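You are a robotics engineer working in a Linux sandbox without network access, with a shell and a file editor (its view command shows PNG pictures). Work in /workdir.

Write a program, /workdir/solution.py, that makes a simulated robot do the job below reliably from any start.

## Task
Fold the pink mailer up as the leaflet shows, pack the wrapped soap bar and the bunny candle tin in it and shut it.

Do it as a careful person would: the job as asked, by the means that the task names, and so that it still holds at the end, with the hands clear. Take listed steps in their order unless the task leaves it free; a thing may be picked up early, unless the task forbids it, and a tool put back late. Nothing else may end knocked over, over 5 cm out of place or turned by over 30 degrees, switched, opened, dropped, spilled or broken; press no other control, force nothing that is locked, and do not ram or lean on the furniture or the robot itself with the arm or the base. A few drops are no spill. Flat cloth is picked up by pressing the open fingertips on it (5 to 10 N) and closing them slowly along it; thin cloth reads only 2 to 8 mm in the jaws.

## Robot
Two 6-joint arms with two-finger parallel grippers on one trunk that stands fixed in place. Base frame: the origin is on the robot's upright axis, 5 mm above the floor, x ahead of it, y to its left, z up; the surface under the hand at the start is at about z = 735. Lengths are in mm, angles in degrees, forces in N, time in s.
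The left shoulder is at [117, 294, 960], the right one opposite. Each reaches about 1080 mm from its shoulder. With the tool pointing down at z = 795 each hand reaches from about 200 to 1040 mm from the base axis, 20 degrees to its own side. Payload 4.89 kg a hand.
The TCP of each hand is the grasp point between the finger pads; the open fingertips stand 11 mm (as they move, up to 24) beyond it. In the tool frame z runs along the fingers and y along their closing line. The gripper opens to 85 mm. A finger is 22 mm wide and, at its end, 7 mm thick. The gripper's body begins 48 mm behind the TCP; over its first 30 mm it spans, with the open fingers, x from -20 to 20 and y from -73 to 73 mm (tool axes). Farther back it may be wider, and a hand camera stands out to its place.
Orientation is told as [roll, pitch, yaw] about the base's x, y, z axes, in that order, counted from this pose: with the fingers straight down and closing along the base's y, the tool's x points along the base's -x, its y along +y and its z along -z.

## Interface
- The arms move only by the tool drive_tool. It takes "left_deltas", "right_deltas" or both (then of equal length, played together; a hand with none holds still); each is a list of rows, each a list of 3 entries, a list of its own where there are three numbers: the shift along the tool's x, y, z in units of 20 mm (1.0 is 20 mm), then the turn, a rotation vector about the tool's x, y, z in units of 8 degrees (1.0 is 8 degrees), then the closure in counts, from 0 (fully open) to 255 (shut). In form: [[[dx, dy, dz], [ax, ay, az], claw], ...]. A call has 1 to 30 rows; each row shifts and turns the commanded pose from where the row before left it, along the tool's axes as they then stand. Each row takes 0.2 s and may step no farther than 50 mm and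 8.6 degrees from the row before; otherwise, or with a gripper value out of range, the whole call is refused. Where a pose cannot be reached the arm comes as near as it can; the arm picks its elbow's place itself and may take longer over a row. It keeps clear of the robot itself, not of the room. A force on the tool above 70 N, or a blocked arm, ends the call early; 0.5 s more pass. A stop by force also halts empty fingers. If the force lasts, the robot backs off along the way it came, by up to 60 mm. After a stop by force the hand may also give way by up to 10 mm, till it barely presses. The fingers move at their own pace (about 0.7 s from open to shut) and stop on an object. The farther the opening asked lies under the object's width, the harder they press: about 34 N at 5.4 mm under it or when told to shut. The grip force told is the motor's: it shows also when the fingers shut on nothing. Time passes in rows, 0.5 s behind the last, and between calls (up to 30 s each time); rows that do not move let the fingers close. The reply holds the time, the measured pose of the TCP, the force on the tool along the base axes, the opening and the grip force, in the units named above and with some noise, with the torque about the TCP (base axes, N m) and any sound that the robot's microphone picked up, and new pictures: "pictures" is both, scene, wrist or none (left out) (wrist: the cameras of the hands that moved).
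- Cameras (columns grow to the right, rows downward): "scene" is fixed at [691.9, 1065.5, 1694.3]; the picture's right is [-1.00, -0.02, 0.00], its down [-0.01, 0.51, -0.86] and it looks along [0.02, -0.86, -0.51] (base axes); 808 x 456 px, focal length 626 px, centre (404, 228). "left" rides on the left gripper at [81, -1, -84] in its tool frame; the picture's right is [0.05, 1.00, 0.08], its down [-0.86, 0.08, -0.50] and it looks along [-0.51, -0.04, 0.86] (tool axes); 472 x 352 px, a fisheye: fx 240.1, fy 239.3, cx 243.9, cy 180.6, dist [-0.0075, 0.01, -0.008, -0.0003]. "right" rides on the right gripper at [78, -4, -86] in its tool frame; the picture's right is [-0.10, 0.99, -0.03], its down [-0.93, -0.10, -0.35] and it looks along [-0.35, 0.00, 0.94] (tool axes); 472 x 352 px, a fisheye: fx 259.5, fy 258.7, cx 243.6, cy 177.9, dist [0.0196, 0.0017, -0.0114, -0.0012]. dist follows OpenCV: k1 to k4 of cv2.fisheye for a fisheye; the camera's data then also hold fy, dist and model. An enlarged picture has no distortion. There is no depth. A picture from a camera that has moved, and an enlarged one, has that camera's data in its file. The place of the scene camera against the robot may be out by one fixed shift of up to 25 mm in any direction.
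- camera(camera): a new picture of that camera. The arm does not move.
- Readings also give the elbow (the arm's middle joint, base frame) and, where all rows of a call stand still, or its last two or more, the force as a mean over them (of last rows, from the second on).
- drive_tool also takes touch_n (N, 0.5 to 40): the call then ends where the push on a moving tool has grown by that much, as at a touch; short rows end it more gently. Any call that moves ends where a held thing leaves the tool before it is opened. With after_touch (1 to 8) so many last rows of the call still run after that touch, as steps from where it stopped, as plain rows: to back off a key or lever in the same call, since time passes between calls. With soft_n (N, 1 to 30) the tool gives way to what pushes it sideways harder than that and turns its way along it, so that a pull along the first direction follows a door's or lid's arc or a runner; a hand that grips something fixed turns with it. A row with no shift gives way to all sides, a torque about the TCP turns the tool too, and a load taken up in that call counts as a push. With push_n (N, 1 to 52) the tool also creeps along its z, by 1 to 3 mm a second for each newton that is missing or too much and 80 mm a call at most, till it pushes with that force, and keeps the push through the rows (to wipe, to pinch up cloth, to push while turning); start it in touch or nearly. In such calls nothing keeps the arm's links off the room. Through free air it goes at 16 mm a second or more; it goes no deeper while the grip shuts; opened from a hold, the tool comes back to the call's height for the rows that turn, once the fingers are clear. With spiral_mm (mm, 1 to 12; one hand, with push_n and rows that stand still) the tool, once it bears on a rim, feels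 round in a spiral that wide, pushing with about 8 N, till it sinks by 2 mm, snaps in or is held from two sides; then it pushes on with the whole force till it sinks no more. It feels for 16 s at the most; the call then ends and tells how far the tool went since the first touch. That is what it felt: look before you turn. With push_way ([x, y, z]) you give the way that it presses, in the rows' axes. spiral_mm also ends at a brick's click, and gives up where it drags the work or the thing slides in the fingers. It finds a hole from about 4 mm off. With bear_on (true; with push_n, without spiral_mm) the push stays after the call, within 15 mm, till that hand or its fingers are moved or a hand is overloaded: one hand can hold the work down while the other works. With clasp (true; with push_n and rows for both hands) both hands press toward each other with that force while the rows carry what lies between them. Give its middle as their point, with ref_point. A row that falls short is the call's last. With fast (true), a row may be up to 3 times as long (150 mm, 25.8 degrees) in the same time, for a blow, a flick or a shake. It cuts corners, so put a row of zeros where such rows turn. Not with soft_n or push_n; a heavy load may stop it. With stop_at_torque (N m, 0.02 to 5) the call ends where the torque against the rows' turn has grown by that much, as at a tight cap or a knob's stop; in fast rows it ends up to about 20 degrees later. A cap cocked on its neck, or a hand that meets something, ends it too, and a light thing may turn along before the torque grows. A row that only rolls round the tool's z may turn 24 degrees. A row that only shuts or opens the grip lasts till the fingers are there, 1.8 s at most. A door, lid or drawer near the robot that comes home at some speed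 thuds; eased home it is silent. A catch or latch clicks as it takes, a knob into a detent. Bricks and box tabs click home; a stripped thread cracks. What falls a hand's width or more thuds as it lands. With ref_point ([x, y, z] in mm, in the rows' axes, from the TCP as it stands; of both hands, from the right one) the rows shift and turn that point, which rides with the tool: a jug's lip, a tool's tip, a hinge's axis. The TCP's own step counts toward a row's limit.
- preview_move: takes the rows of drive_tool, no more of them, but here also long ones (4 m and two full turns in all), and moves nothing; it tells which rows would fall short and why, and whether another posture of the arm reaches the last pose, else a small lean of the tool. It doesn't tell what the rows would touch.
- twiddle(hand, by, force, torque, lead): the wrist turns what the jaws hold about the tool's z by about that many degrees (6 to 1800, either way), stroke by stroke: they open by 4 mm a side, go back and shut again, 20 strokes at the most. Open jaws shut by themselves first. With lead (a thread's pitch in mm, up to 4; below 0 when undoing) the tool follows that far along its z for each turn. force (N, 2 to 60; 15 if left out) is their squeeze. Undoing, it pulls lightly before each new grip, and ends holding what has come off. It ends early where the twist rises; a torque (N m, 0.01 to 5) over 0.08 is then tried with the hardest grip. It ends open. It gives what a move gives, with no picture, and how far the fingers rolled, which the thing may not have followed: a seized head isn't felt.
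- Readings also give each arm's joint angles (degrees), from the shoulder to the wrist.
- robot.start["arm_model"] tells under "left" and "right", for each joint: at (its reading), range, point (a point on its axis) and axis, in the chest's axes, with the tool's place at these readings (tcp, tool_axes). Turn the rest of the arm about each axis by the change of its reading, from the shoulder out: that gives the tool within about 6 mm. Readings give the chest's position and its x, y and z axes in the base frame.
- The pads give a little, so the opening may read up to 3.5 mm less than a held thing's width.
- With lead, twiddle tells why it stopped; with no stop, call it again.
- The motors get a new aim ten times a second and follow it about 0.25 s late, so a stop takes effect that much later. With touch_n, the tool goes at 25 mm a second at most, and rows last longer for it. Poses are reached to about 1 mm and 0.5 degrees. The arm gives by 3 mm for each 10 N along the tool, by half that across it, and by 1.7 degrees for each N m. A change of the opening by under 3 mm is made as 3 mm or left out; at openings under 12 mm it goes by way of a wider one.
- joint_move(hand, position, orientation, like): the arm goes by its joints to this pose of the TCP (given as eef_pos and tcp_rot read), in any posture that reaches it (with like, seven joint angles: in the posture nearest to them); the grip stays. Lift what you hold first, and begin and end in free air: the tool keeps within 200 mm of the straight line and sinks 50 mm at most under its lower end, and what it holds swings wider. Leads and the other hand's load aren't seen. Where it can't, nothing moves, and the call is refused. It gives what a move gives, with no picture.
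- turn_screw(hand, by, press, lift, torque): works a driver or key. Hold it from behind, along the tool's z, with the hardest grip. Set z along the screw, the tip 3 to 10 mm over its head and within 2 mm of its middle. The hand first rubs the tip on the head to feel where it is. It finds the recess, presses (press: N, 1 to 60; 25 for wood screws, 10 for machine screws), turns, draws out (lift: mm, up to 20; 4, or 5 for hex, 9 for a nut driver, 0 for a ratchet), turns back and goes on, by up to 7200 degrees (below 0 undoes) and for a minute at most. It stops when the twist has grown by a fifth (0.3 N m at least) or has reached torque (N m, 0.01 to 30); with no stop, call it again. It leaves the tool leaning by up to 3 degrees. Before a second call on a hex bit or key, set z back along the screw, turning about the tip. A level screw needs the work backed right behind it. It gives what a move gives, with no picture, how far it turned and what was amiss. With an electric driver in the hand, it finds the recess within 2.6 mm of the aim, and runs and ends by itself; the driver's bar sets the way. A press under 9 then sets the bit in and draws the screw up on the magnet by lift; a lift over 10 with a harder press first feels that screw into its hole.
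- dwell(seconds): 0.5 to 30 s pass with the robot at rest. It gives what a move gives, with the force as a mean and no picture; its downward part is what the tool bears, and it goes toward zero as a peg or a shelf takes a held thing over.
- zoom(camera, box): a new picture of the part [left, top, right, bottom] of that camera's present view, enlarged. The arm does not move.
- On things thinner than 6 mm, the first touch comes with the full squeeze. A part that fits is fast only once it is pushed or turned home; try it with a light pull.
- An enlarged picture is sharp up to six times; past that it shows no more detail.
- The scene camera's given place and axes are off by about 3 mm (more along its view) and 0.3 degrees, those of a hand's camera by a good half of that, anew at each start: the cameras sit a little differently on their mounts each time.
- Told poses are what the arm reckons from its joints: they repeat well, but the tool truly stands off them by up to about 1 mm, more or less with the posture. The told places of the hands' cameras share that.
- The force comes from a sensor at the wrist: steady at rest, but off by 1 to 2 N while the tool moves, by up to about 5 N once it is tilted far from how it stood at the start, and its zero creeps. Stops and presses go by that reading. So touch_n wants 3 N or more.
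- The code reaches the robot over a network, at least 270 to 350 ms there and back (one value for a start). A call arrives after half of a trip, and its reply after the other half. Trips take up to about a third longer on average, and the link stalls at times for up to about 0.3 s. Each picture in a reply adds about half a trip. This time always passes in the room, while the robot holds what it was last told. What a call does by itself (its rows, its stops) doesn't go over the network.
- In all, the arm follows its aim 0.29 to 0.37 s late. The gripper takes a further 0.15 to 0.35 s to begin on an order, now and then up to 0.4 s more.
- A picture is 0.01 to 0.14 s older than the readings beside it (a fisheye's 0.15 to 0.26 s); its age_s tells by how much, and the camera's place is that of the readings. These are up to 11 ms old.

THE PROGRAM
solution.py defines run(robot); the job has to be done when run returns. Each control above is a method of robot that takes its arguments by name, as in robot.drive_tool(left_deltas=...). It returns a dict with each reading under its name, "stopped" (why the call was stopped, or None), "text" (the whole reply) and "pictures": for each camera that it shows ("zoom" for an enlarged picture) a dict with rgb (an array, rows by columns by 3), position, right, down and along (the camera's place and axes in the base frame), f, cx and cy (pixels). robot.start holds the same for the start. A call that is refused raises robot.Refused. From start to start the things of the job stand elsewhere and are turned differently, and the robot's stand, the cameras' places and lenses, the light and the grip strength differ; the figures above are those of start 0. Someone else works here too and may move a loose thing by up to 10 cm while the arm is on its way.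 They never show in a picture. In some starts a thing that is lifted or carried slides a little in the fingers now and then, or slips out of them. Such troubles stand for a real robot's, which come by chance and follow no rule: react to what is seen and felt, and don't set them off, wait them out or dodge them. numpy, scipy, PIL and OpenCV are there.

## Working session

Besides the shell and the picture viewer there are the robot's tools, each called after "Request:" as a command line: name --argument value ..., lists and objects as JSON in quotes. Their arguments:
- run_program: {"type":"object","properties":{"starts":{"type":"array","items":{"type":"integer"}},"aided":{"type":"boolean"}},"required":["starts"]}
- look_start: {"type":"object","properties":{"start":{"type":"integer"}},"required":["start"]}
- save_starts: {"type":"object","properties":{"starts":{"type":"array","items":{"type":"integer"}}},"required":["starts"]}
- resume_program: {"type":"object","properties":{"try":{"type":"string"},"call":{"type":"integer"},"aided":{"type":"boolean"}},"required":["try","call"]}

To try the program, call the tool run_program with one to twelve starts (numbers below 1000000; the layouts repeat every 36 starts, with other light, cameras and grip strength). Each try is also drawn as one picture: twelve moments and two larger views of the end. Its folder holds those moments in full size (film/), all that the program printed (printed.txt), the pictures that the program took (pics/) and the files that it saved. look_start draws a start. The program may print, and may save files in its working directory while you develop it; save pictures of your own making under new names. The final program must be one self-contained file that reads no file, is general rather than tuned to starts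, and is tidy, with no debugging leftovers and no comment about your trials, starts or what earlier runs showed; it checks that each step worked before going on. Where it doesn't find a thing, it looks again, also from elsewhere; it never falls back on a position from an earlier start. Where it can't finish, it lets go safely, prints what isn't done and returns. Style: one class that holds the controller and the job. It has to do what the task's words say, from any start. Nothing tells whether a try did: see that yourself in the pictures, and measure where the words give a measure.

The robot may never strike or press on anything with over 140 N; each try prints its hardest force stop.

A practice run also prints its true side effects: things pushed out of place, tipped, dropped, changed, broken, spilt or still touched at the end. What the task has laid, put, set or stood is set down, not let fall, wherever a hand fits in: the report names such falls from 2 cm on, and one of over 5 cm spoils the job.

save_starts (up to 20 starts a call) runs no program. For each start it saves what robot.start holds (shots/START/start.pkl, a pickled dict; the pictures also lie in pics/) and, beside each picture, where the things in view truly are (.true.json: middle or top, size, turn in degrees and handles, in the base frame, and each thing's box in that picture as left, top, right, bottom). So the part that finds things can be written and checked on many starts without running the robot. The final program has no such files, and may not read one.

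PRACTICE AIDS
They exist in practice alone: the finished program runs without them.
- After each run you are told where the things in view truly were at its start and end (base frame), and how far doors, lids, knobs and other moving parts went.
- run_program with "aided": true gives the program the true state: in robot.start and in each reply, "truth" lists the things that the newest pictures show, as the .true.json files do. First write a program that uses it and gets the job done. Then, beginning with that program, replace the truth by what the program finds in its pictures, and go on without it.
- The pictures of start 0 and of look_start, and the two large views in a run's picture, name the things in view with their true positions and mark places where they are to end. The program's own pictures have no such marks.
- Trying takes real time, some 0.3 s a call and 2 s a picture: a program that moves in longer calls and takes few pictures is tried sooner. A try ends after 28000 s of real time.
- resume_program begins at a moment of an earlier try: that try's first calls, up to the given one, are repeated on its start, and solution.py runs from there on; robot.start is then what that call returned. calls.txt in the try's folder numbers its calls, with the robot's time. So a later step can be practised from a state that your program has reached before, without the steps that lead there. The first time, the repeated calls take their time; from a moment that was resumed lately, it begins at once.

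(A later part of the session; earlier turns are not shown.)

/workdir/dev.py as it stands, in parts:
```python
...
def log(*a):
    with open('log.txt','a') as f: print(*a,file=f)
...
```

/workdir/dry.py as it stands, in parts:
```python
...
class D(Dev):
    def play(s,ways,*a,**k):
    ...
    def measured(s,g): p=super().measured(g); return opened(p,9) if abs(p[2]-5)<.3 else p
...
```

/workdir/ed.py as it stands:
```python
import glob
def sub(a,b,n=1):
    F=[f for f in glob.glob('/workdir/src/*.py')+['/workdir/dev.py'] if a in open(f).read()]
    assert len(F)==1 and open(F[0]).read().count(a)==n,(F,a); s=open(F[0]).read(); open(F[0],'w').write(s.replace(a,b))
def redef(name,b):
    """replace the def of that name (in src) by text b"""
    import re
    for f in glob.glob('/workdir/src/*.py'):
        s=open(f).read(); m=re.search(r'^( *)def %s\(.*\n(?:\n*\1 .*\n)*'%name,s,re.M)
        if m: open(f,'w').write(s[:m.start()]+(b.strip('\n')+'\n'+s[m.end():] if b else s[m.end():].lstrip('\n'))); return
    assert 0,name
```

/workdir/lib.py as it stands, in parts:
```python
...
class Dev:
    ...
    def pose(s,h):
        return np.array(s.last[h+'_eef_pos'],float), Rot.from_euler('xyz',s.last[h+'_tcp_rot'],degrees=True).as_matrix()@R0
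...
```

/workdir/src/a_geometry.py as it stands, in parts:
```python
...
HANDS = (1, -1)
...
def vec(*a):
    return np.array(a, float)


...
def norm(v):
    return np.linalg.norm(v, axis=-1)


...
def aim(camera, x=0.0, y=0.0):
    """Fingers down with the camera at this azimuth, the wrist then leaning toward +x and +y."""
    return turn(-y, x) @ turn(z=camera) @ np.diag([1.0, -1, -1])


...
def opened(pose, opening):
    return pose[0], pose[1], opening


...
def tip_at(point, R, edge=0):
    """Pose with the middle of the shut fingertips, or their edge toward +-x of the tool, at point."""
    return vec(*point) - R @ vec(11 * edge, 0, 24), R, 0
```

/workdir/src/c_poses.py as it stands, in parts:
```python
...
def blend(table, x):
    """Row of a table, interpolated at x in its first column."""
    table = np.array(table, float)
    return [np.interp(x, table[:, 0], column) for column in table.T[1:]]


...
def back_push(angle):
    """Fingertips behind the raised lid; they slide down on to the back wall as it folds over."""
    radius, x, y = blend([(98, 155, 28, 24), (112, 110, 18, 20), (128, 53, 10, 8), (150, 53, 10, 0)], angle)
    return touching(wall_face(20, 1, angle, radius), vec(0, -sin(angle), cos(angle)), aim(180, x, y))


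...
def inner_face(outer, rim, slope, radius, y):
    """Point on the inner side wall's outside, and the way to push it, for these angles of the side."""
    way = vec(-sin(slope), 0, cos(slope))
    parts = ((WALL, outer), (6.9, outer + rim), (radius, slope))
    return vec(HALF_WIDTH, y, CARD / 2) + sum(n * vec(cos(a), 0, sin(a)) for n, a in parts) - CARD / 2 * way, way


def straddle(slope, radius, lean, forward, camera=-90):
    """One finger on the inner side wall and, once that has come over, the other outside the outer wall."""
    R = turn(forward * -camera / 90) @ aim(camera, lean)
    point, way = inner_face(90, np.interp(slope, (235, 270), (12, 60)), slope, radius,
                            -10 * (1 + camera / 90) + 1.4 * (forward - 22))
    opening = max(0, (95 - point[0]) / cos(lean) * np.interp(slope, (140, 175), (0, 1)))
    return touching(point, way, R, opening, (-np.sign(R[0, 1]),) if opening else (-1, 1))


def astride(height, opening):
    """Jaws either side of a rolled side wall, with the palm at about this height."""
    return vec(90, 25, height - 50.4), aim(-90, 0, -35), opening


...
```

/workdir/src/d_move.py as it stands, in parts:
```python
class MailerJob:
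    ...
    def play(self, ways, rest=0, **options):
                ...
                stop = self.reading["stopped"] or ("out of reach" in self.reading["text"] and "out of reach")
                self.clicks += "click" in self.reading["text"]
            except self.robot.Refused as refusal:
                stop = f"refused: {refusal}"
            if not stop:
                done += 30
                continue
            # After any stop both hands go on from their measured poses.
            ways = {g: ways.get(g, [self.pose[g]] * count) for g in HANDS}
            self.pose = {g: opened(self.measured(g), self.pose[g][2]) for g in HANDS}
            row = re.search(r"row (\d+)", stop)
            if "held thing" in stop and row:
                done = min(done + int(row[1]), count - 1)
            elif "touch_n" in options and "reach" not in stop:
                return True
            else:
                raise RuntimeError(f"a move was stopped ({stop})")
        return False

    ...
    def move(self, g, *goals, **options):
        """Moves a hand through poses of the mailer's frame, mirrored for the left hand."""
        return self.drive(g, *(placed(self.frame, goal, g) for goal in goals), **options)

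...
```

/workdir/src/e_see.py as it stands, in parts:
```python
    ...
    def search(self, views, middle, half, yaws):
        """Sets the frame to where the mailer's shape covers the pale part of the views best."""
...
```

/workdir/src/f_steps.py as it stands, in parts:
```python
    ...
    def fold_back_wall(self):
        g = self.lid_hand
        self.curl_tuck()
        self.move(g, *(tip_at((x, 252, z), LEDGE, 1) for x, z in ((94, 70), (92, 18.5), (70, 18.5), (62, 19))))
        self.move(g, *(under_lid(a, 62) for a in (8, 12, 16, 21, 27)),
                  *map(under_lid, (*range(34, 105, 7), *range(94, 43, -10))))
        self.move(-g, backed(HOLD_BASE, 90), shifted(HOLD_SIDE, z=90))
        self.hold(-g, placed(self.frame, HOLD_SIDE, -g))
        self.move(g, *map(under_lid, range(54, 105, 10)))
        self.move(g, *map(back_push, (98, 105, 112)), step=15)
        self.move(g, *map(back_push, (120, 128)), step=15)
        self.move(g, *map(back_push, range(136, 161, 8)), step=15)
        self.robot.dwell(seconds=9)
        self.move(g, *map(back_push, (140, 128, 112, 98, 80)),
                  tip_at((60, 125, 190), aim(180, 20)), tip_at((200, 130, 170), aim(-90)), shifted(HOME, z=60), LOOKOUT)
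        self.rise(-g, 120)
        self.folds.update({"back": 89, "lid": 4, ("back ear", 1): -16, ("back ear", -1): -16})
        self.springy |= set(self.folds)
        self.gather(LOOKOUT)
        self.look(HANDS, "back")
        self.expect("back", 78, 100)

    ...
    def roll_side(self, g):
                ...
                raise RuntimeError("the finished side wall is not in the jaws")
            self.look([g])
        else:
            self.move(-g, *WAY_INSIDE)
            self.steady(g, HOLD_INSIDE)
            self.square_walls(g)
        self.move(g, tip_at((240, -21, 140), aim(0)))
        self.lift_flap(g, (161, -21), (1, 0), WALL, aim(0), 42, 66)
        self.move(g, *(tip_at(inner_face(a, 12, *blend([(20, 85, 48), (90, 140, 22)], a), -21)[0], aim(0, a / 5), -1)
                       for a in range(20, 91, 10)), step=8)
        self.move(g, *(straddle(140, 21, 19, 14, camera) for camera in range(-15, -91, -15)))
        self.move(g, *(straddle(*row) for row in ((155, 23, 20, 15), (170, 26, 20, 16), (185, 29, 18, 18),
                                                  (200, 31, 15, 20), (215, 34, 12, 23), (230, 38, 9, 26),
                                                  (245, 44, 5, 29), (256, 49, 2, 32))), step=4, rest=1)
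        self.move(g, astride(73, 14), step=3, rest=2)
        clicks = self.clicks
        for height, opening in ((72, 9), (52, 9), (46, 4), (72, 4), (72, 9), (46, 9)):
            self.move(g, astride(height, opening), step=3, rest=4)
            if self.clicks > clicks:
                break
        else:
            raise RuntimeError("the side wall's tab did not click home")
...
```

```bash
cd /workdir && cat > L <<'E'
#!/bin/bash
# L start [from-step [grep]] : log of the newest run of that start, without uneventful lines
d=$(ls -d /workdir/runs/*_start$1 | tail -1); echo "## $d"; sed -n "/^== ${2:-}/,\$p" $d/log.txt | grep -vE '^#[0-9]+ [a-z_]+:[0-9]+ ([rl] e\[[-0-3 ]*\] F\[ ?(-?[0-5] *){3}\] o[0-9]+ )+ *$' | grep -E "${3:-.}" | sed 's/  */ /g; s/\[ /[/g' | cut -c1-230
E
./L 5
```

```text
## /workdir/runs/036_start5
== 4 fold the back wall up call 49 t0 cpu1 [549.2 -136. 744.3 -90. ]
#50 hold:623 l e[0 -1 0] F[0 0 1] o85 B@[365. 47.1 8.7] y-50.0 t0 P@[-0. -0.2 2.7] y0.0 t0 fw=88 lfe=-12 rfe=-12 W@[-293.1 108.5 11.7] y152.0 t0 
#52 hold:626 l e[1 0 15] F[-4 -5 34] o85 
#53 hold:631 l e[2 1 22] F[-2 -2 45] o85 
 look 54 P@[0. 0. 1.7] y0.0 t0 fw=88 lfe=-12 rfe=-12
#57 lift_flap:965 r e[0 4 3] F[1 15 2] o0 
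#58 lift_flap:967 r e[2 4 4] F[4 14 5] o0 P@[-0. -4. 1.7] y0.0 t0 tf=35 
#59 lift_flap:971 r e[1 1 2] F[0 4 1] o0 tf=72 
 look 61 P@[0. 0. 1.7] y0.0 t0 fw=88 lfe=-12 rfe=-12
#62 fold_back_wall:1046 r e[1 0 0] F[3 0 2] o0 tf=35 
#63 fold_back_wall:1047 r e[1 0 0] F[0 0 2] o0 bw=41 
#64 fold_back_wall:1049 l e[0 -1 -1] F[0 0 -1] o74 P@[-2. -5. 1.7] y-1.0 t0 bw=39 
#66 hold:624 l e[0 -1 -1] F[0 0 -1] o74 P@[-3. -7. 1.7] y-1.0 t0 
#67 hold:626 l e[0 0 13] F[2 -5 33] o76 
#68 hold:631 l e[0 2 18] F[0 -3 44] o77 
#69 fold_back_wall:1051 r e[0 0 0] F[1 1 2] o0 bw=95 l=8 
#70 fold_back_wall:1052 r e[1 1 0] F[0 2 2] o0 bw=105 l=6 
#71 fold_back_wall:1053 r e[1 1 1] F[0 2 4] o0 bw=118 l=1 
#72 fold_back_wall:1054 r e[2 5 9] F[3 10 19] o0 P@[-4. -10. 1.7] y-2.0 t0 bw=139 lbe=-2 rbe=-2 
#75 fold_back_wall:1056 r e[0 0 -1] F[0 0 1] o85 bw=85 
 ! 76 stopped in row 4 (left hand): the held thing left the tool; the comman
 look 80 P@[0. 0. 1.7] y0.0 t0 lbe=-4 lfe=-12 rbe=-4 rfe=-12 tf=34
== 5 fold the right ears in call 80 t221 cpu1 [537. -133. 744.3 -92. ]
#83 hold:626 l e[0 1 13] F[2 -4 30] o76 
#84 hold:631 l e[-1 2 19] F[-1 -4 45] o77 
 look 85 P@[0. 0. 1.7] y0.0 t0 bw=84 fw=88 lbe=-4 lfe=-12 rfe=-12 tf=34
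#89 fold_ears:1075 r e[0 -1 1] F[2 -1 0] o0 bw=79 rbe=155 
#90 fold_ears:1076 r e[0 -1 0] F[0 0 0] o0 rbe=89 
#93 fold_ears:1075 r e[0 -1 1] F[0 1 0] o0 fw=84 rfe=160 
#94 fold_ears:1076 r e[-1 -1 0] F[0 0 1] o0 rfe=91 
 ! 96 stopped in row 4 (left hand): the held thing left the tool; the comman
 look 100 P@[0. 0. 1.7] y0.0 t0 lbe=-4 lfe=-12 rbe=89 rfe=91 tf=34
== 6 fold the left ears in call 100 t275 cpu1 [538. -134. 744.3 -92. ]
#103 hold:626 r e[0 0 12] F[-4 -2 37] o77 
#104 hold:631 r e[2 1 16] F[-1 -2 43] o77 
 look 105 P@[0. 0. 1.7] y0.0 t0 bw=79 fw=84 lfe=-12 rbe=89 rfe=91 tf=34
#109 fold_ears:1075 l e[-1 0 0] F[0 -2 2] o0 lbe=157 
#110 fold_ears:1076 l e[0 0 0] F[0 0 0] o0 lbe=90 
#113 fold_ears:1075 l e[0 0 1] F[-1 0 1] o0 lfe=161 
#114 fold_ears:1076 l e[0 0 0] F[0 0 -1] o0 lfe=92 
 ! 116 stopped in row 4 (right hand): the held thing left the tool; the comma
 look 120 P@[0. 0. 1.7] y0.0 t0 lbe=90 lfe=91 rbe=89 rfe=91 tf=34
== 7 roll the right side wall in call 120 t329 cpu2 [539. -134. 744.3 -92. ]
#123 hold:626 l e[0 0 13] F[-2 -4 25] o0 
#124 hold:631 l e[1 1 22] F[-4 -4 42] o0 
 look 125 P@[0. 0. 1.7] y0.0 t0 bw=80 fw=84 lbe=90 lfe=91 rbe=89 rfe=91
#127 square_walls:1094 r e[0 1 1] F[-1 0 1] o0 fw=89 
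#129 square_walls:1097 r e[1 0 0] F[0 0 1] o0 bw=85 
#132 lift_flap:963 r e[0 0 4] F[1 -1 10] o0 
#133 lift_flap:965 r e[5 1 3] F[16 -1 7] o0 
#134 lift_flap:967 r e[5 0 4] F[17 -3 11] o0 P@[-2. 0.9 1.7] y0.0 t0 riw=36 rwt=5 
#135 lift_flap:971 r e[2 1 2] F[5 -1 5] o0 riw=56 rwt=9 
#136 roll_side:1114 r e[0 0 1] F[1 -1 2] o0 riw=76 row=67 rwt=12 
#137 roll_side:1116 r e[0 1 0] F[1 -1 2] o0 row=70 rwt=9 
 ! 138 stopped in row 18 (right hand): the held thing left the tool; the comm
 ! 139 stopped in row 3 (right hand): the held thing left the tool; the comma
#140 roll_side:1117 r e[-3 0 22] F[-4 0 57] o32 P@[-0.1 4. 1.7] y0.0 t0 rfe=89 riw=52 row=89 rwt=98 
 ! 141 stopped in row 10 (right hand): the force on the tool passed its limit
#141 roll_side:1120 r e[0 0 0] F[0 -3 12] o39 P@[9.9 4.3 1.7] y1.0 t0 riw=65 
FAIL 7 RuntimeError('a move was stopped (stopped in row 10 (right hand): the force on the tool passed its limit at 78 N (the readings are from after the stop); the commanded pose is now the measured one)')
END t393 P@[9.9 4.3 1.7] y1.0 t0 bw=86 fw=89 lbe=90 lfe=91 rbe=89 rfe=89 riw=65 row=89 rwt=96
```

```bash
cd /workdir && python3 - <<'E'
from ed import *
sub('''        self.move(g, *(tip_at(inner_face(a, 12, *blend([(20, 85, 48), (90, 140, 22)], a), -21)[0], aim(0, a / 5), -1)
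                       for a in range(20, 91, 10)), step=8)
''','''        self.move(g, *(side_push(a, 68 - a / 5, 49) for a in range(20, 91, 10)), step=10, rest=8)
        self.move(g, side_push(65, 38, 49), side_push(38, 22, 49), side_push(38, 22, 21))
        self.move(g, *(side_push(a, 5 + a / 2, 21) for a in range(50, 91, 10)), step=10)
''')
sub('''def straddle(''','''def side_push(outer, bend, radius):
    """Fingertips under the inner side wall, which is bent this far against the outer one."""
    return tip_at(inner_face(outer, 10, outer + bend, radius, -21)[0], aim(0, outer / 4, -outer / 9), -1)


def straddle(''')
sub("(128, 53, 10, 8), (150, 53, 10, 0)","(128, 55, 10, 8), (150, 58, 10, 0)")
sub("range(136, 161, 8)","(136, 146, 156, 165)")
sub("(*range(34, 105, 7), *range(94, 43, -10))))","range(34, 105, 7)), rest=10)\n        self.move(g, *map(under_lid, range(94, 43, -10)))")
sub("(256, 49, 2, 32))), step=4, rest=1)","(256, 49, 2, 32))), step=4, rest=1, touch_n=30)")
E
TRUTH=1 ./mk 99 036_start5 7
```

```text
resume 036_start5 call 120
```

Request:
resume_program --try "036_start5" --call 120 --aided true

```text
start 5: the program ran to its end; ended at 408 s after 25 calls; force stops 1, the hardest at 75 N; side effects: gift mailer is still touched; gift mailer right side is still touched; gift mailer right roll is still touched; gift mailer right inner is still touched; gift mailer front is still touched; picture: runs/037_start5/film.png
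truly, at the start (base frame, mm): pink mailer middle [613.0, -254.0, 746.0], turned -18.0 degrees; wrapped soap bar middle [658.0, 157.0, 756.0], turned 62.0 degrees; pink mailer inside top [614.0, -250.0, 748.0], turned -18.0 degrees; bunny candle tin middle [596.0, -501.0, 753.0], turned -140.0 degrees; pink mailer tuck flap middle [688.0, -24.0, 746.0], turned to -0.0 degrees (shut 90.0, open 0.0); pink mailer left lid wing middle [564.0, -65.0, 746.0], turned to 0.0 degrees (shut 90.0, open 0.0); striped carousel roof middle [634.0, 297.0, 768.0], turned -76.0 degrees; pink mailer lid middle [664.0, -98.0, 746.0], turned to -0.0 degrees (shut 90.0, open 0.0); pink mailer left front ear middle [480.0, -297.0, 746.0], turned to -0.0 degrees (shut 90.0, open 0.0); pink mailer left back ear middle [531.0, -142.0, 746.0], turned to 0.0 degrees (shut 90.0, open 0.0); pink mailer front wall middle [587.0, -333.0, 746.0], turned to 0.0 degrees (shut 90.0, open 0.0); pink mailer left wall top middle [461.0, -204.0, 746.0], turned to -0.0 degrees (shut 90.0, open 0.0); pink mailer left outer wall middle [494.0, -215.0, 746.0], turned to -0.0 degrees (shut 90.0, open 0.0); pink mailer left inner wall middle [429.0, -194.0, 746.0], turned to -0.0 degrees (shut 90.0, open 0.0); pink mailer right lid wing middle [764.0, -131.0, 746.0], turned to 0.0 degrees (shut 90.0, open 0.0); pink mailer back wall middle [639.0, -175.0, 746.0], turned to -0.0 degrees (shut 90.0, open 0.0)
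truly, at the end (base frame, mm): pink mailer middle [551.0, -136.0, 747.0], turned -89.0 degrees; wrapped soap bar middle [658.0, 157.0, 756.0], turned 62.0 degrees; pink mailer inside top [555.0, -136.0, 748.0], turned -89.0 degrees; bunny candle tin middle [596.0, -501.0, 753.0], turned -140.0 degrees; pink mailer right inner wall middle [552.0, -223.0, 778.0], turned to 85.6 degrees (shut 90.0, open 0.0); pink mailer right outer wall middle [552.0, -229.0, 778.0], turned to 89.6 degrees (shut 90.0, open 0.0); pink mailer right back ear middle [582.0, -225.0, 778.0], turned to 89.4 degrees (shut 90.0, open 0.0); pink mailer right wall top middle [552.0, -226.0, 809.0], turned to 94.8 degrees (shut 90.0, open 0.0); pink mailer right front ear middle [522.0, -226.0, 777.0], turned to 89.4 degrees (shut 90.0, open 0.0); pink mailer left back ear middle [580.0, -45.0, 778.0], turned to 89.8 degrees (shut 90.0, open 0.0); pink mailer left front ear middle [520.0, -47.0, 777.0], turned to 91.3 degrees (shut 90.0, open 0.0); pink mailer back wall middle [604.0, -135.0, 779.0], turned to 88.5 degrees (shut 90.0, open 0.0); pink mailer front wall middle [498.0, -136.0, 778.0], turned to 87.7 degrees (shut 90.0, open 0.0); pink mailer left outer wall middle [550.0, -11.0, 747.0], turned to 0.1 degrees (shut 90.0, open 0.0); pink mailer right lid wing middle [605.0, -240.0, 860.0], turned to 0.1 degrees (shut 90.0, open 0.0); pink mailer lid middle [604.0, -135.0, 860.0], turned to 1.1 degrees (shut 90.0, open 0.0)
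truly, parts that move: pink mailer tuck flap turns from 90 (shut) to 0 (open) degrees: -0 at the start, -0 to 72.4 on the way, 34.3 at the end; pink mailer left lid wing turns from 90 (shut) to 0 (open) degrees: 0 at the start, 0 to 0.2 on the way, 0.1 at the end; pink mailer lid turns from 90 (shut) to 0 (open) degrees: -0 at the start, -0 to 7.5 on the way, 1.1 at the end; pink mailer left front ear turns from 90 (shut) to 0 (open) degrees: -0 at the start, -12 to 161 on the way, 91.3 at the end; pink mailer left back ear turns from 90 (shut) to 0 (open) degrees: 0 at the start, -17.2 to 156.7 on the way, 89.8 at the end; pink mailer front wall turns from 90 (shut) to 0 (open) degrees: 0 at the start, 0 to 88.9 on the way, 87.7 at the end; pink mailer left wall top turns from 90 (shut) to 0 (open) degrees: -0 at the start, -0.8 to -0 on the way, -0.7 at the end; pink mailer left outer wall turns from 90 (shut) to 0 (open) degrees: -0 at the start, -0 to 0.1 on the way, 0.1 at the end
```

```bash
cd /workdir && ./L 5 | tail -n +10
```

```text
#133 lift_flap:970 r e[5 1 3] F[17 -1 7] o0 
#134 lift_flap:972 r e[5 1 5] F[17 -3 11] o0 P@[-2. 0.9 1.7] y0.0 t0 riw=37 rwt=5 
#135 lift_flap:976 r e[2 1 3] F[4 -1 4] o0 riw=55 rwt=10 
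#136 roll_side:1120 r e[0 0 1] F[2 1 2] o0 riw=42 row=90 rwt=8 
#137 roll_side:1121 r e[0 0 1] F[0 0 0] o0 riw=26 row=46 rwt=1 
#138 roll_side:1122 r e[0 0 1] F[2 0 2] o0 riw=38 row=90 rwt=8 
 ! 140 stopped in row 22 (right hand): the held thing left the tool; the comm
 ! 141 stopped in row 1 (left hand): the force on the tool changed by as much
#141 roll_side:1124 r e[0 0 0] F[1 1 0] o18 riw=129 rwt=37 
 ! 142 stopped in row 5 (right hand): the held thing left the tool; the comma
#143 roll_side:1127 r e[-1 -2 11] F[1 -6 29] o14 P@[1.7 9.1 1.7] y2.0 t0 riw=106 rwt=70 
 ! 144 heard: click 
#144 roll_side:1130 r e[0 -1 11] F[3 -2 31] o10 P@[0.6 11. 1.7] y2.0 t0 bw=88 riw=91 rwt=90 
 ! 145 stopped in row 10 (right hand): the force on the tool passed its limit
#145 roll_side:1135 r e[0 0 0] F[1 -2 16] o10 riw=86 rwt=95 
FAIL 7 RuntimeError('a move was stopped (stopped in row 10 (right hand): the force on the tool passed its limit at 75 N (the readings are from after the stop); the commanded pose is now the measured one)')
END t408 P@[0.6 12. 2.7] y3.0 t0 bw=88 fw=88 lbe=90 lfe=91 rbe=89 rfe=89 riw=86 row=90 rwt=95
```

```bash
cd /workdir && python3 - <<'E'
from ed import *
sub("vec(90, 25, height - 50.4)","vec(90, 11, height - 30.7)")
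sub('''            ways = {g: ways.get(g, [self.pose[g]] * count) for g in HANDS}
            self.pose = {g: opened(self.measured(g), self.pose[g][2]) for g in HANDS}
            row = re.search(r"row (\\d+)", stop)
            if "held thing" in stop and row:
                done = min(done + int(row[1]), count - 1)
            elif "touch_n" in options and "reach" not in stop:
                return True
            else:
                raise RuntimeError(f"a move was stopped ({stop})")
''','''            pressing_on = {g: [pose] for g, pose in self.pose.items()
                           if g not in ways and norm(pose[0] - self.measured(g)[0]) > 3}
            self.pose = {g: opened(self.measured(g), self.pose[g][2]) for g in HANDS}
            if "held thing" not in stop and "changed by" not in stop:
                raise RuntimeError(f"a move was stopped ({stop})")
            if pressing_on:
                self.play(pressing_on)
            if "changed by" in stop:
                return True
            done = min(done + int(re.search(r"row (\\d+)|$", stop)[1] or 30), count - 1)
''')
sub(", step=4, rest=1, touch_n=30)",", step=4, rest=1)")
E
TRUTH=1 ./mk 99 036_start5 7;  P='(link|box|body|cam)/(fw|bw|l$|tf|.lw)|/.lw' C='roll' python3 dry.py 4 | cut -c1-230
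```

```text
resume 036_start5 call 120
roll_side 1116 16 l.box/tf:-1@14
roll_side 1124 18 r.box/tf:3@2
roll_side 1145 7 l.body/tf:1@0 l.box/tf:-1@1
roll_side 1124 18 l.box/tf:3@2
roll_side 1125 21 l.box/tf:3@13
4 t518 180 
```

Request:
resume_program --try "036_start5" --call 120 --aided true

```text
start 5: the program ran to its end; ended at 688 s after 142 calls; force stops 0; side effects: gift mailer lid is still touched; gift mailer flap is still touched; gift mailer left dust is still touched; gift mailer left roll is still touched; picture: runs/038_start5/film.png
truly, at the start (base frame, mm): pink mailer middle [613.0, -254.0, 746.0], turned -18.0 degrees; wrapped soap bar middle [658.0, 157.0, 756.0], turned 62.0 degrees; pink mailer inside top [614.0, -250.0, 748.0], turned -18.0 degrees; bunny candle tin middle [596.0, -501.0, 753.0], turned -140.0 degrees; pink mailer tuck flap middle [688.0, -24.0, 746.0], turned to -0.0 degrees (shut 90.0, open 0.0); pink mailer left lid wing middle [564.0, -65.0, 746.0], turned to 0.0 degrees (shut 90.0, open 0.0); striped carousel roof middle [634.0, 297.0, 768.0], turned -76.0 degrees; pink mailer lid middle [664.0, -98.0, 746.0], turned to -0.0 degrees (shut 90.0, open 0.0); pink mailer left front ear middle [480.0, -297.0, 746.0], turned to -0.0 degrees (shut 90.0, open 0.0); pink mailer left back ear middle [531.0, -142.0, 746.0], turned to 0.0 degrees (shut 90.0, open 0.0); pink mailer front wall middle [587.0, -333.0, 746.0], turned to 0.0 degrees (shut 90.0, open 0.0); pink mailer left wall top middle [461.0, -204.0, 746.0], turned to -0.0 degrees (shut 90.0, open 0.0); pink mailer left outer wall middle [494.0, -215.0, 746.0], turned to -0.0 degrees (shut 90.0, open 0.0); pink mailer left inner wall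 middle [429.0, -194.0, 746.0], turned to -0.0 degrees (shut 90.0, open 0.0); pink mailer right lid wing middle [764.0, -131.0, 746.0], turned to 0.0 degrees (shut 90.0, open 0.0); pink mailer back wall middle [639.0, -175.0, 746.0], turned to -0.0 degrees (shut 90.0, open 0.0)
truly, at the end (base frame, mm): pink mailer middle [533.0, -136.0, 746.0], turned -93.0 degrees; wrapped soap bar middle [532.0, -187.0, 759.0], turned -2.0 degrees; bunny candle tin middle [537.0, -113.0, 756.0], turned -112.0 degrees; pink mailer tuck flap middle [498.0, -134.0, 842.0], turned to 113.0 degrees (shut 90.0, open 0.0); pink mailer left lid wing middle [535.0, -60.0, 822.0], turned to 106.3 degrees (shut 90.0, open 0.0); pink mailer lid middle [544.0, -136.0, 839.0], turned to 53.2 degrees (shut 90.0, open 0.0); pink mailer left wall top middle [537.0, -46.0, 809.0], turned to 88.9 degrees (shut 90.0, open 0.0); pink mailer left front ear middle [508.0, -44.0, 777.0], turned to 89.4 degrees (shut 90.0, open 0.0); pink mailer left inner wall middle [537.0, -49.0, 779.0], turned to 90.5 degrees (shut 90.0, open 0.0); pink mailer left outer wall middle [538.0, -42.0, 778.0], turned to 89.5 degrees (shut 90.0, open 0.0); pink mailer right lid wing middle [526.0, -216.0, 821.0], turned to 94.4 degrees (shut 90.0, open 0.0); pink mailer front wall middle [481.0, -133.0, 778.0], turned to 89.5 degrees (shut 90.0, open 0.0); pink mailer right wall top middle [528.0, -226.0, 809.0], turned to 92.4 degrees (shut 90.0, open 0.0); pink mailer right inner wall middle [528.0, -222.0, 778.0], turned to 86.9 degrees (shut 90.0, open 0.0); pink mailer right front ear middle [499.0, -224.0, 777.0], turned to 89.4 degrees (shut 90.0, open 0.0); pink mailer back wall middle [584.0, -138.0, 778.0],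 turned to 90.0 degrees (shut 90.0, open 0.0)
truly, parts that move: pink mailer tuck flap turns from 90 (shut) to 0 (open) degrees: -0 at the start, -0 to 113 on the way, 113 at the end; pink mailer left lid wing turns from 90 (shut) to 0 (open) degrees: 0 at the start, 0 to 164.6 on the way, 106.3 at the end; pink mailer lid turns from 90 (shut) to 0 (open) degrees: -0 at the start, -2.8 to 53.2 on the way, 53.2 at the end; pink mailer left front ear turns from 90 (shut) to 0 (open) degrees: -0 at the start, -0 to 91.4 on the way, 89.4 at the end; pink mailer left back ear turns from 90 (shut) to 0 (open) degrees: 0 at the start, 0 to 90.2 on the way, 89.4 at the end; pink mailer front wall turns from 90 (shut) to 0 (open) degrees: 0 at the start, 0 to 89.5 on the way, 89.5 at the end; pink mailer left wall top turns from 90 (shut) to 0 (open) degrees: -0 at the start, -0.7 to 94.9 on the way, 88.9 at the end; pink mailer left outer wall turns from 90 (shut) to 0 (open) degrees: -0 at the start, -0.1 to 90.5 on the way, 89.5 at the end
```

```bash
cd /workdir && ./L 5 | tail -n +16 | sed -E '/look/s/ [lr](be|fe|ow|iw|wt)=(8[5-9]|9[0-5])//g'
```

```text
 ! 140 stopped in row 22 (right hand): the held thing left the tool; the comm
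#141 roll_side:1125 l e[0 3 22] F[-6 -6 48] o0 P@[-0. 1. 1.7] y0.0 t0 riw=130 rwt=34 
 ! 143 stopped in row 5 (right hand): the held thing left the tool; the comma
#144 roll_side:1128 l e[1 3 22] F[-3 -1 46] o0 riw=122 rwt=53 
#146 roll_side:1131 r e[1 0 2] F[4 -2 4] o11 rwt=56 
 ! 147 stopped in row 5 (right hand): the held thing left the tool; the comma
#148 roll_side:1131 l e[1 4 22] F[-5 1 47] o0 P@[1.9 3.1 1.7] y0.0 t0 riw=119 rwt=61 
 ! 149 heard: click 
#149 roll_side:1131 r e[1 0 12] F[5 -1 31] o10 bw=88 riw=92 rwt=88 
#150 roll_side:1136 r e[1 0 15] F[6 0 39] o10 riw=86 rwt=94 
#153 roll_side:1145 l e[0 0 -2] F[1 0 0] o0 P@[1.1 -3. 1.7] y0.0 t0 
 look 156 P@[0. 0. 1.7] y0.0 t0 tf=34
== 8 roll the left side wall in call 156 t426 cpu1 [537. -135. 744.3 -92. ]
#158 roll_side:1111 r e[-1 0 4] F[2 0 10] o10 
 look 159 P@[0. 0. 2.7] y0.0 t0 bw=89 fw=89 tf=34
#161 lift_flap:969 l e[0 0 4] F[-2 -4 14] o0 
#162 lift_flap:971 l e[-4 1 3] F[-12 0 10] o0 
#163 lift_flap:973 l e[-6 1 2] F[-18 -2 11] o0 P@[6. 0.2 1.7] y0.0 t0 liw=30 lwt=7 
#164 lift_flap:977 l e[-1 0 0] F[-3 0 3] o0 P@[1. 0. 1.7] y1.0 t0 liw=60 
#165 roll_side:1121 l e[-1 -1 -1] F[-1 0 0] o0 liw=44 low=90 
#166 roll_side:1122 l e[-1 -1 -1] F[0 0 0] o0 liw=29 low=46 lwt=1 
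#167 roll_side:1123 l e[0 0 -1] F[-2 0 1] o0 liw=44 low=90 lwt=9 
#168 roll_side:1124 l e[0 -1 -1] F[-1 -2 2] o0 lwt=7 
 ! 169 stopped in row 22 (left hand): the held thing left the tool; the comma
#170 roll_side:1125 r e[0 1 4] F[2 -1 9] o9 P@[-0.1 3. 2.7] y0.0 t0 liw=130 lwt=36 
#171 roll_side:1125 l e[0 -1 2] F[-1 -3 6] o18 
 ! 172 stopped in row 5 (left hand): the held thing left the tool; the comman
#173 roll_side:1128 r e[0 1 4] F[-2 3 10] o9 liw=125 lwt=48 
#174 roll_side:1128 l e[0 -1 0] F[4 -4 2] o15 lwt=52 
#175 roll_side:1131 l e[0 -1 0] F[4 -3 1] o10 liw=121 lwt=58 
 ! 176 heard: click 
#176 roll_side:1131 l e[0 -1 11] F[4 -4 23] o10 lfe=89 liw=89 lwt=91 
#177 roll_side:1136 l e[1 -1 15] F[2 -5 32] o10 liw=86 lwt=95 
#178 roll_side:1142 l e[-1 0 1] F[0 -1 2] o26 P@[2. 1.1 1.7] y0.0 t0 liw=90 lwt=89 
 look 184 P@[0. 0. 1.7] y0.0 t0 fw=89 tf=34
== 9 pack the soap call 184 t498 cpu1 [537. -136. 744.3 -92. ]
#194 pack:1170 l e[-1 0 0] F[0 -1 1] o49 W@[-1.1 -25.1 90.7] y90.0 t1 
#196 pack:1175 l e[-2 0 0] F[0 -2 0] o49 W@[19. 1.7 87.7] y90.0 t1 
 ! 197 stopped in row 16 (left hand): the force on the tool changed by as muc
#197 pack:1176 l e[0 0 0] F[0 -1 2] o49 W@[20. 1.7 14.7] y90.0 t0 
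#201 pack:1183 l e[0 0 -1] F[0 -2 2] o0 P@[3. 0.1 1.7] y0.0 t0 W@[47. 1.6 14.7] y90.0 t0 
 look 206 P@[0. 0. 1.7] y0.0 t0 fw=89 tf=34
== 10 pack the tin call 206 t550 cpu2 [537. -139. 744.3 -92. ]
#216 pack:1170 r e[0 0 0] F[2 0 -1] o56 B@[-0.2 -24. 89.7] y-20.0 t0 
#218 pack:1175 r e[0 -1 0] F[1 0 -1] o56 B@[-24.1 3.2 87.7] y-20.0 t0 
 ! 219 stopped in row 16 (right hand): the force on the tool changed by as mu
#219 pack:1176 r e[0 0 0] F[1 0 0] o56 B@[-24.1 3.2 11.7] y-20.0 t0 
#220 grip:601 r e[0 0 0] F[1 0 0] o66 B@[-26.1 2.1 11.7] y-20.0 t0 P@[-4. -1.1 1.7] y-1.0 t0 W@[47. -0.4 14.7] y90.0 t0 
 look 225 P@[0. 0. 1.7] y0.0 t0 fw=89 tf=34
== 11 fold the lid's right wing call 225 t592 cpu2 [536. -135. 744.3 -93. ]
#228 hold:632 l e[0 0 10] F[-1 -5 21] o0 
#229 hold:637 l e[0 2 16] F[-1 -3 34] o0 
 look 230 P@[0. 0. 1.7] y0.0 t0 bw=90 fw=89 tf=34
#232 fold_wing:1193 r e[-1 -1 0] F[2 -1 0] o0 B@[-22.1 0.8 11.7] y-21.0 t0 P@[0.1 -2. 1.7] y-2.0 t0 l=-2 rlw=166 W@[51.1 -1.3 14.7] y90.0 t0 
#233 fold_wing:1194 r e[0 0 0] F[0 0 0] o0 rlw=94 
 look 237 P@[0. 0. 1.7] y0.0 t0 fw=89 rlw=94 tf=34
== 12 fold the lid's left wing call 237 t624 cpu2 [534. -136. 744.3 -94. ]
#240 hold:632 r e[0 0 9] F[1 -5 25] o0 
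#241 hold:637 r e[0 2 14] F[0 -1 37] o0 
 look 242 P@[0. 0. 1.7] y0.0 t0 bw=89 fw=89 rlw=94 tf=34
#244 fold_wing:1193 l e[-1 -1 0] F[0 -3 1] o0 B@[-24.1 0.3 12.7] y-18.0 t0 P@[-0.9 -2.1 2.7] y1.0 t0 llw=165 
#245 fold_wing:1194 l e[0 1 0] F[0 -1 0] o0 llw=94 
#246 rise:608 r e[0 0 0] F[0 0 0] o0 W@[50.2 -0.5 14.7] y92.0 t0 
 look 249 P@[0. 0. 1.7] y0.0 t0 fw=90 llw=94 rlw=94 tf=34
== 13 shut the lid call 249 t656 cpu3 [532. -136. 744.3 -93. ]
#252 hold:632 l e[0 1 10] F[-1 -3 21] o0 
#253 hold:637 l e[0 2 16] F[0 -3 34] o0 
 look 254 P@[0. 0. 1.7] y0.0 t0 bw=89 fw=90 llw=94 rlw=94 tf=34
#257 shut:1207 r e[-1 -1 2] F[1 0 4] o50 bw=91 l=28 tf=106 
#258 shut:1211 r e[-1 -1 2] F[1 -1 4] o50 llw=100 l=34 
#259 shut:1211 r e[0 0 6] F[0 2 11] o51 llw=102 l=37 tf=112 
#260 shut:1211 r e[0 -1 5] F[4 -3 10] o52 llw=106 l=51 
#261 shut:1211 r e[-1 -1 10] F[4 -4 23] o53 l=53 
#262 shut:1211 r e[0 -1 15] F[5 -4 33] o54 
FAIL 13 RuntimeError('the tuck flap did not go in')
END t688 P@[-0.1 1. 1.7] y0.0 t0 bw=90 fw=90 lfe=89 liw=90 llw=106 low=90 lwt=89 l=53 riw=87 rlw=94 rwt=92 tf=113
```

```bash
cd /workdir && ls && wc src/* && cat mk L ed.py
```

```text
L
L2
__pycache__
dev.py
dry.py
e1.py
e10.py
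e11.py
e12.py
e13.py
e14.py
e15.py
e16.py
e2.py
e3.py
e4.py
e5.py
e6.py
e7.py
e8.py
e9.py
ed.py
geo.py
last
lib.py
mk
model.py
mont.py
ov.py
pics
prim.py
r2.py
r3.py
rect.py
runs
shots
solution.py
src
start0
t.py
t1.py
t2.py
t3.py
t4.py
top.py
v
vw.py
  182   987  6639 src/a_geometry.py
  218  1479 11216 src/b_model.py
  121   935  6180 src/c_poses.py
  254  1708 14121 src/d_move.py
  158   979  8686 src/e_see.py
  305  1712 15415 src/f_steps.py
 1238  7800 62257 total
#!/usr/bin/env python3
# mk [last [rundir first]]   (env RETRY=1: use the retry loop);  mk final
import sys,glob,zlib,os,py_compile
a=sys.argv[1:]; s=''.join(open(f).read() for f in sorted(glob.glob('/workdir/src/*.py')))
if a!=['final']:
    s+=open('/workdir/dev.py').read()+f'LAST={a[0] if a else 99};FIRST={a[2] if len(a)>1 else 0};RETRY={os.environ.get("RETRY",0)};TRUTH={os.environ.get("TRUTH",0)}\n'
    if len(a)>1:
        b=open(f'/workdir/runs/{a[1]}/state{a[2]}.pkl','rb').read(); s+=f'STATE={zlib.compress(b)}\n'
        import pickle; print('resume',a[1],'call',pickle.loads(b)[1])
open('/workdir/solution.py','w').write(s); py_compile.compile('/workdir/solution.py',doraise=True)
#!/bin/bash
# L start [from-step [grep]] : log of the newest run of that start, without uneventful lines
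d=$(ls -d /workdir/runs/*_start$1 | tail -1); echo "## $d"; sed -n "/^== ${2:-}/,\$p" $d/log.txt | grep -vE '^#[0-9]+ [a-z_]+:[0-9]+ ([rl] e\[[-0-3 ]*\] F\[ ?(-?[0-5] *){3}\] o[0-9]+ )+ *$' | grep -E "${3:-.}" | sed 's/  */ /g; s/\[ /[/g' | cut -c1-230
import glob
def sub(a,b,n=1):
    F=[f for f in glob.glob('/workdir/src/*.py')+['/workdir/dev.py'] if a in open(f).read()]
    assert len(F)==1 and open(F[0]).read().count(a)==n,(F,a); s=open(F[0]).read(); open(F[0],'w').write(s.replace(a,b))
def redef(name,b):
    """replace the def of that name (in src) by text b"""
    import re
    for f in glob.glob('/workdir/src/*.py'):
        s=open(f).read(); m=re.search(r'^( *)def %s\(.*\n(?:\n*\1 .*\n)*'%name,s,re.M)
        if m: open(f,'w').write(s[:m.start()]+(b.strip('\n')+'\n'+s[m.end():] if b else s[m.end():].lstrip('\n'))); return
    assert 0,name
```

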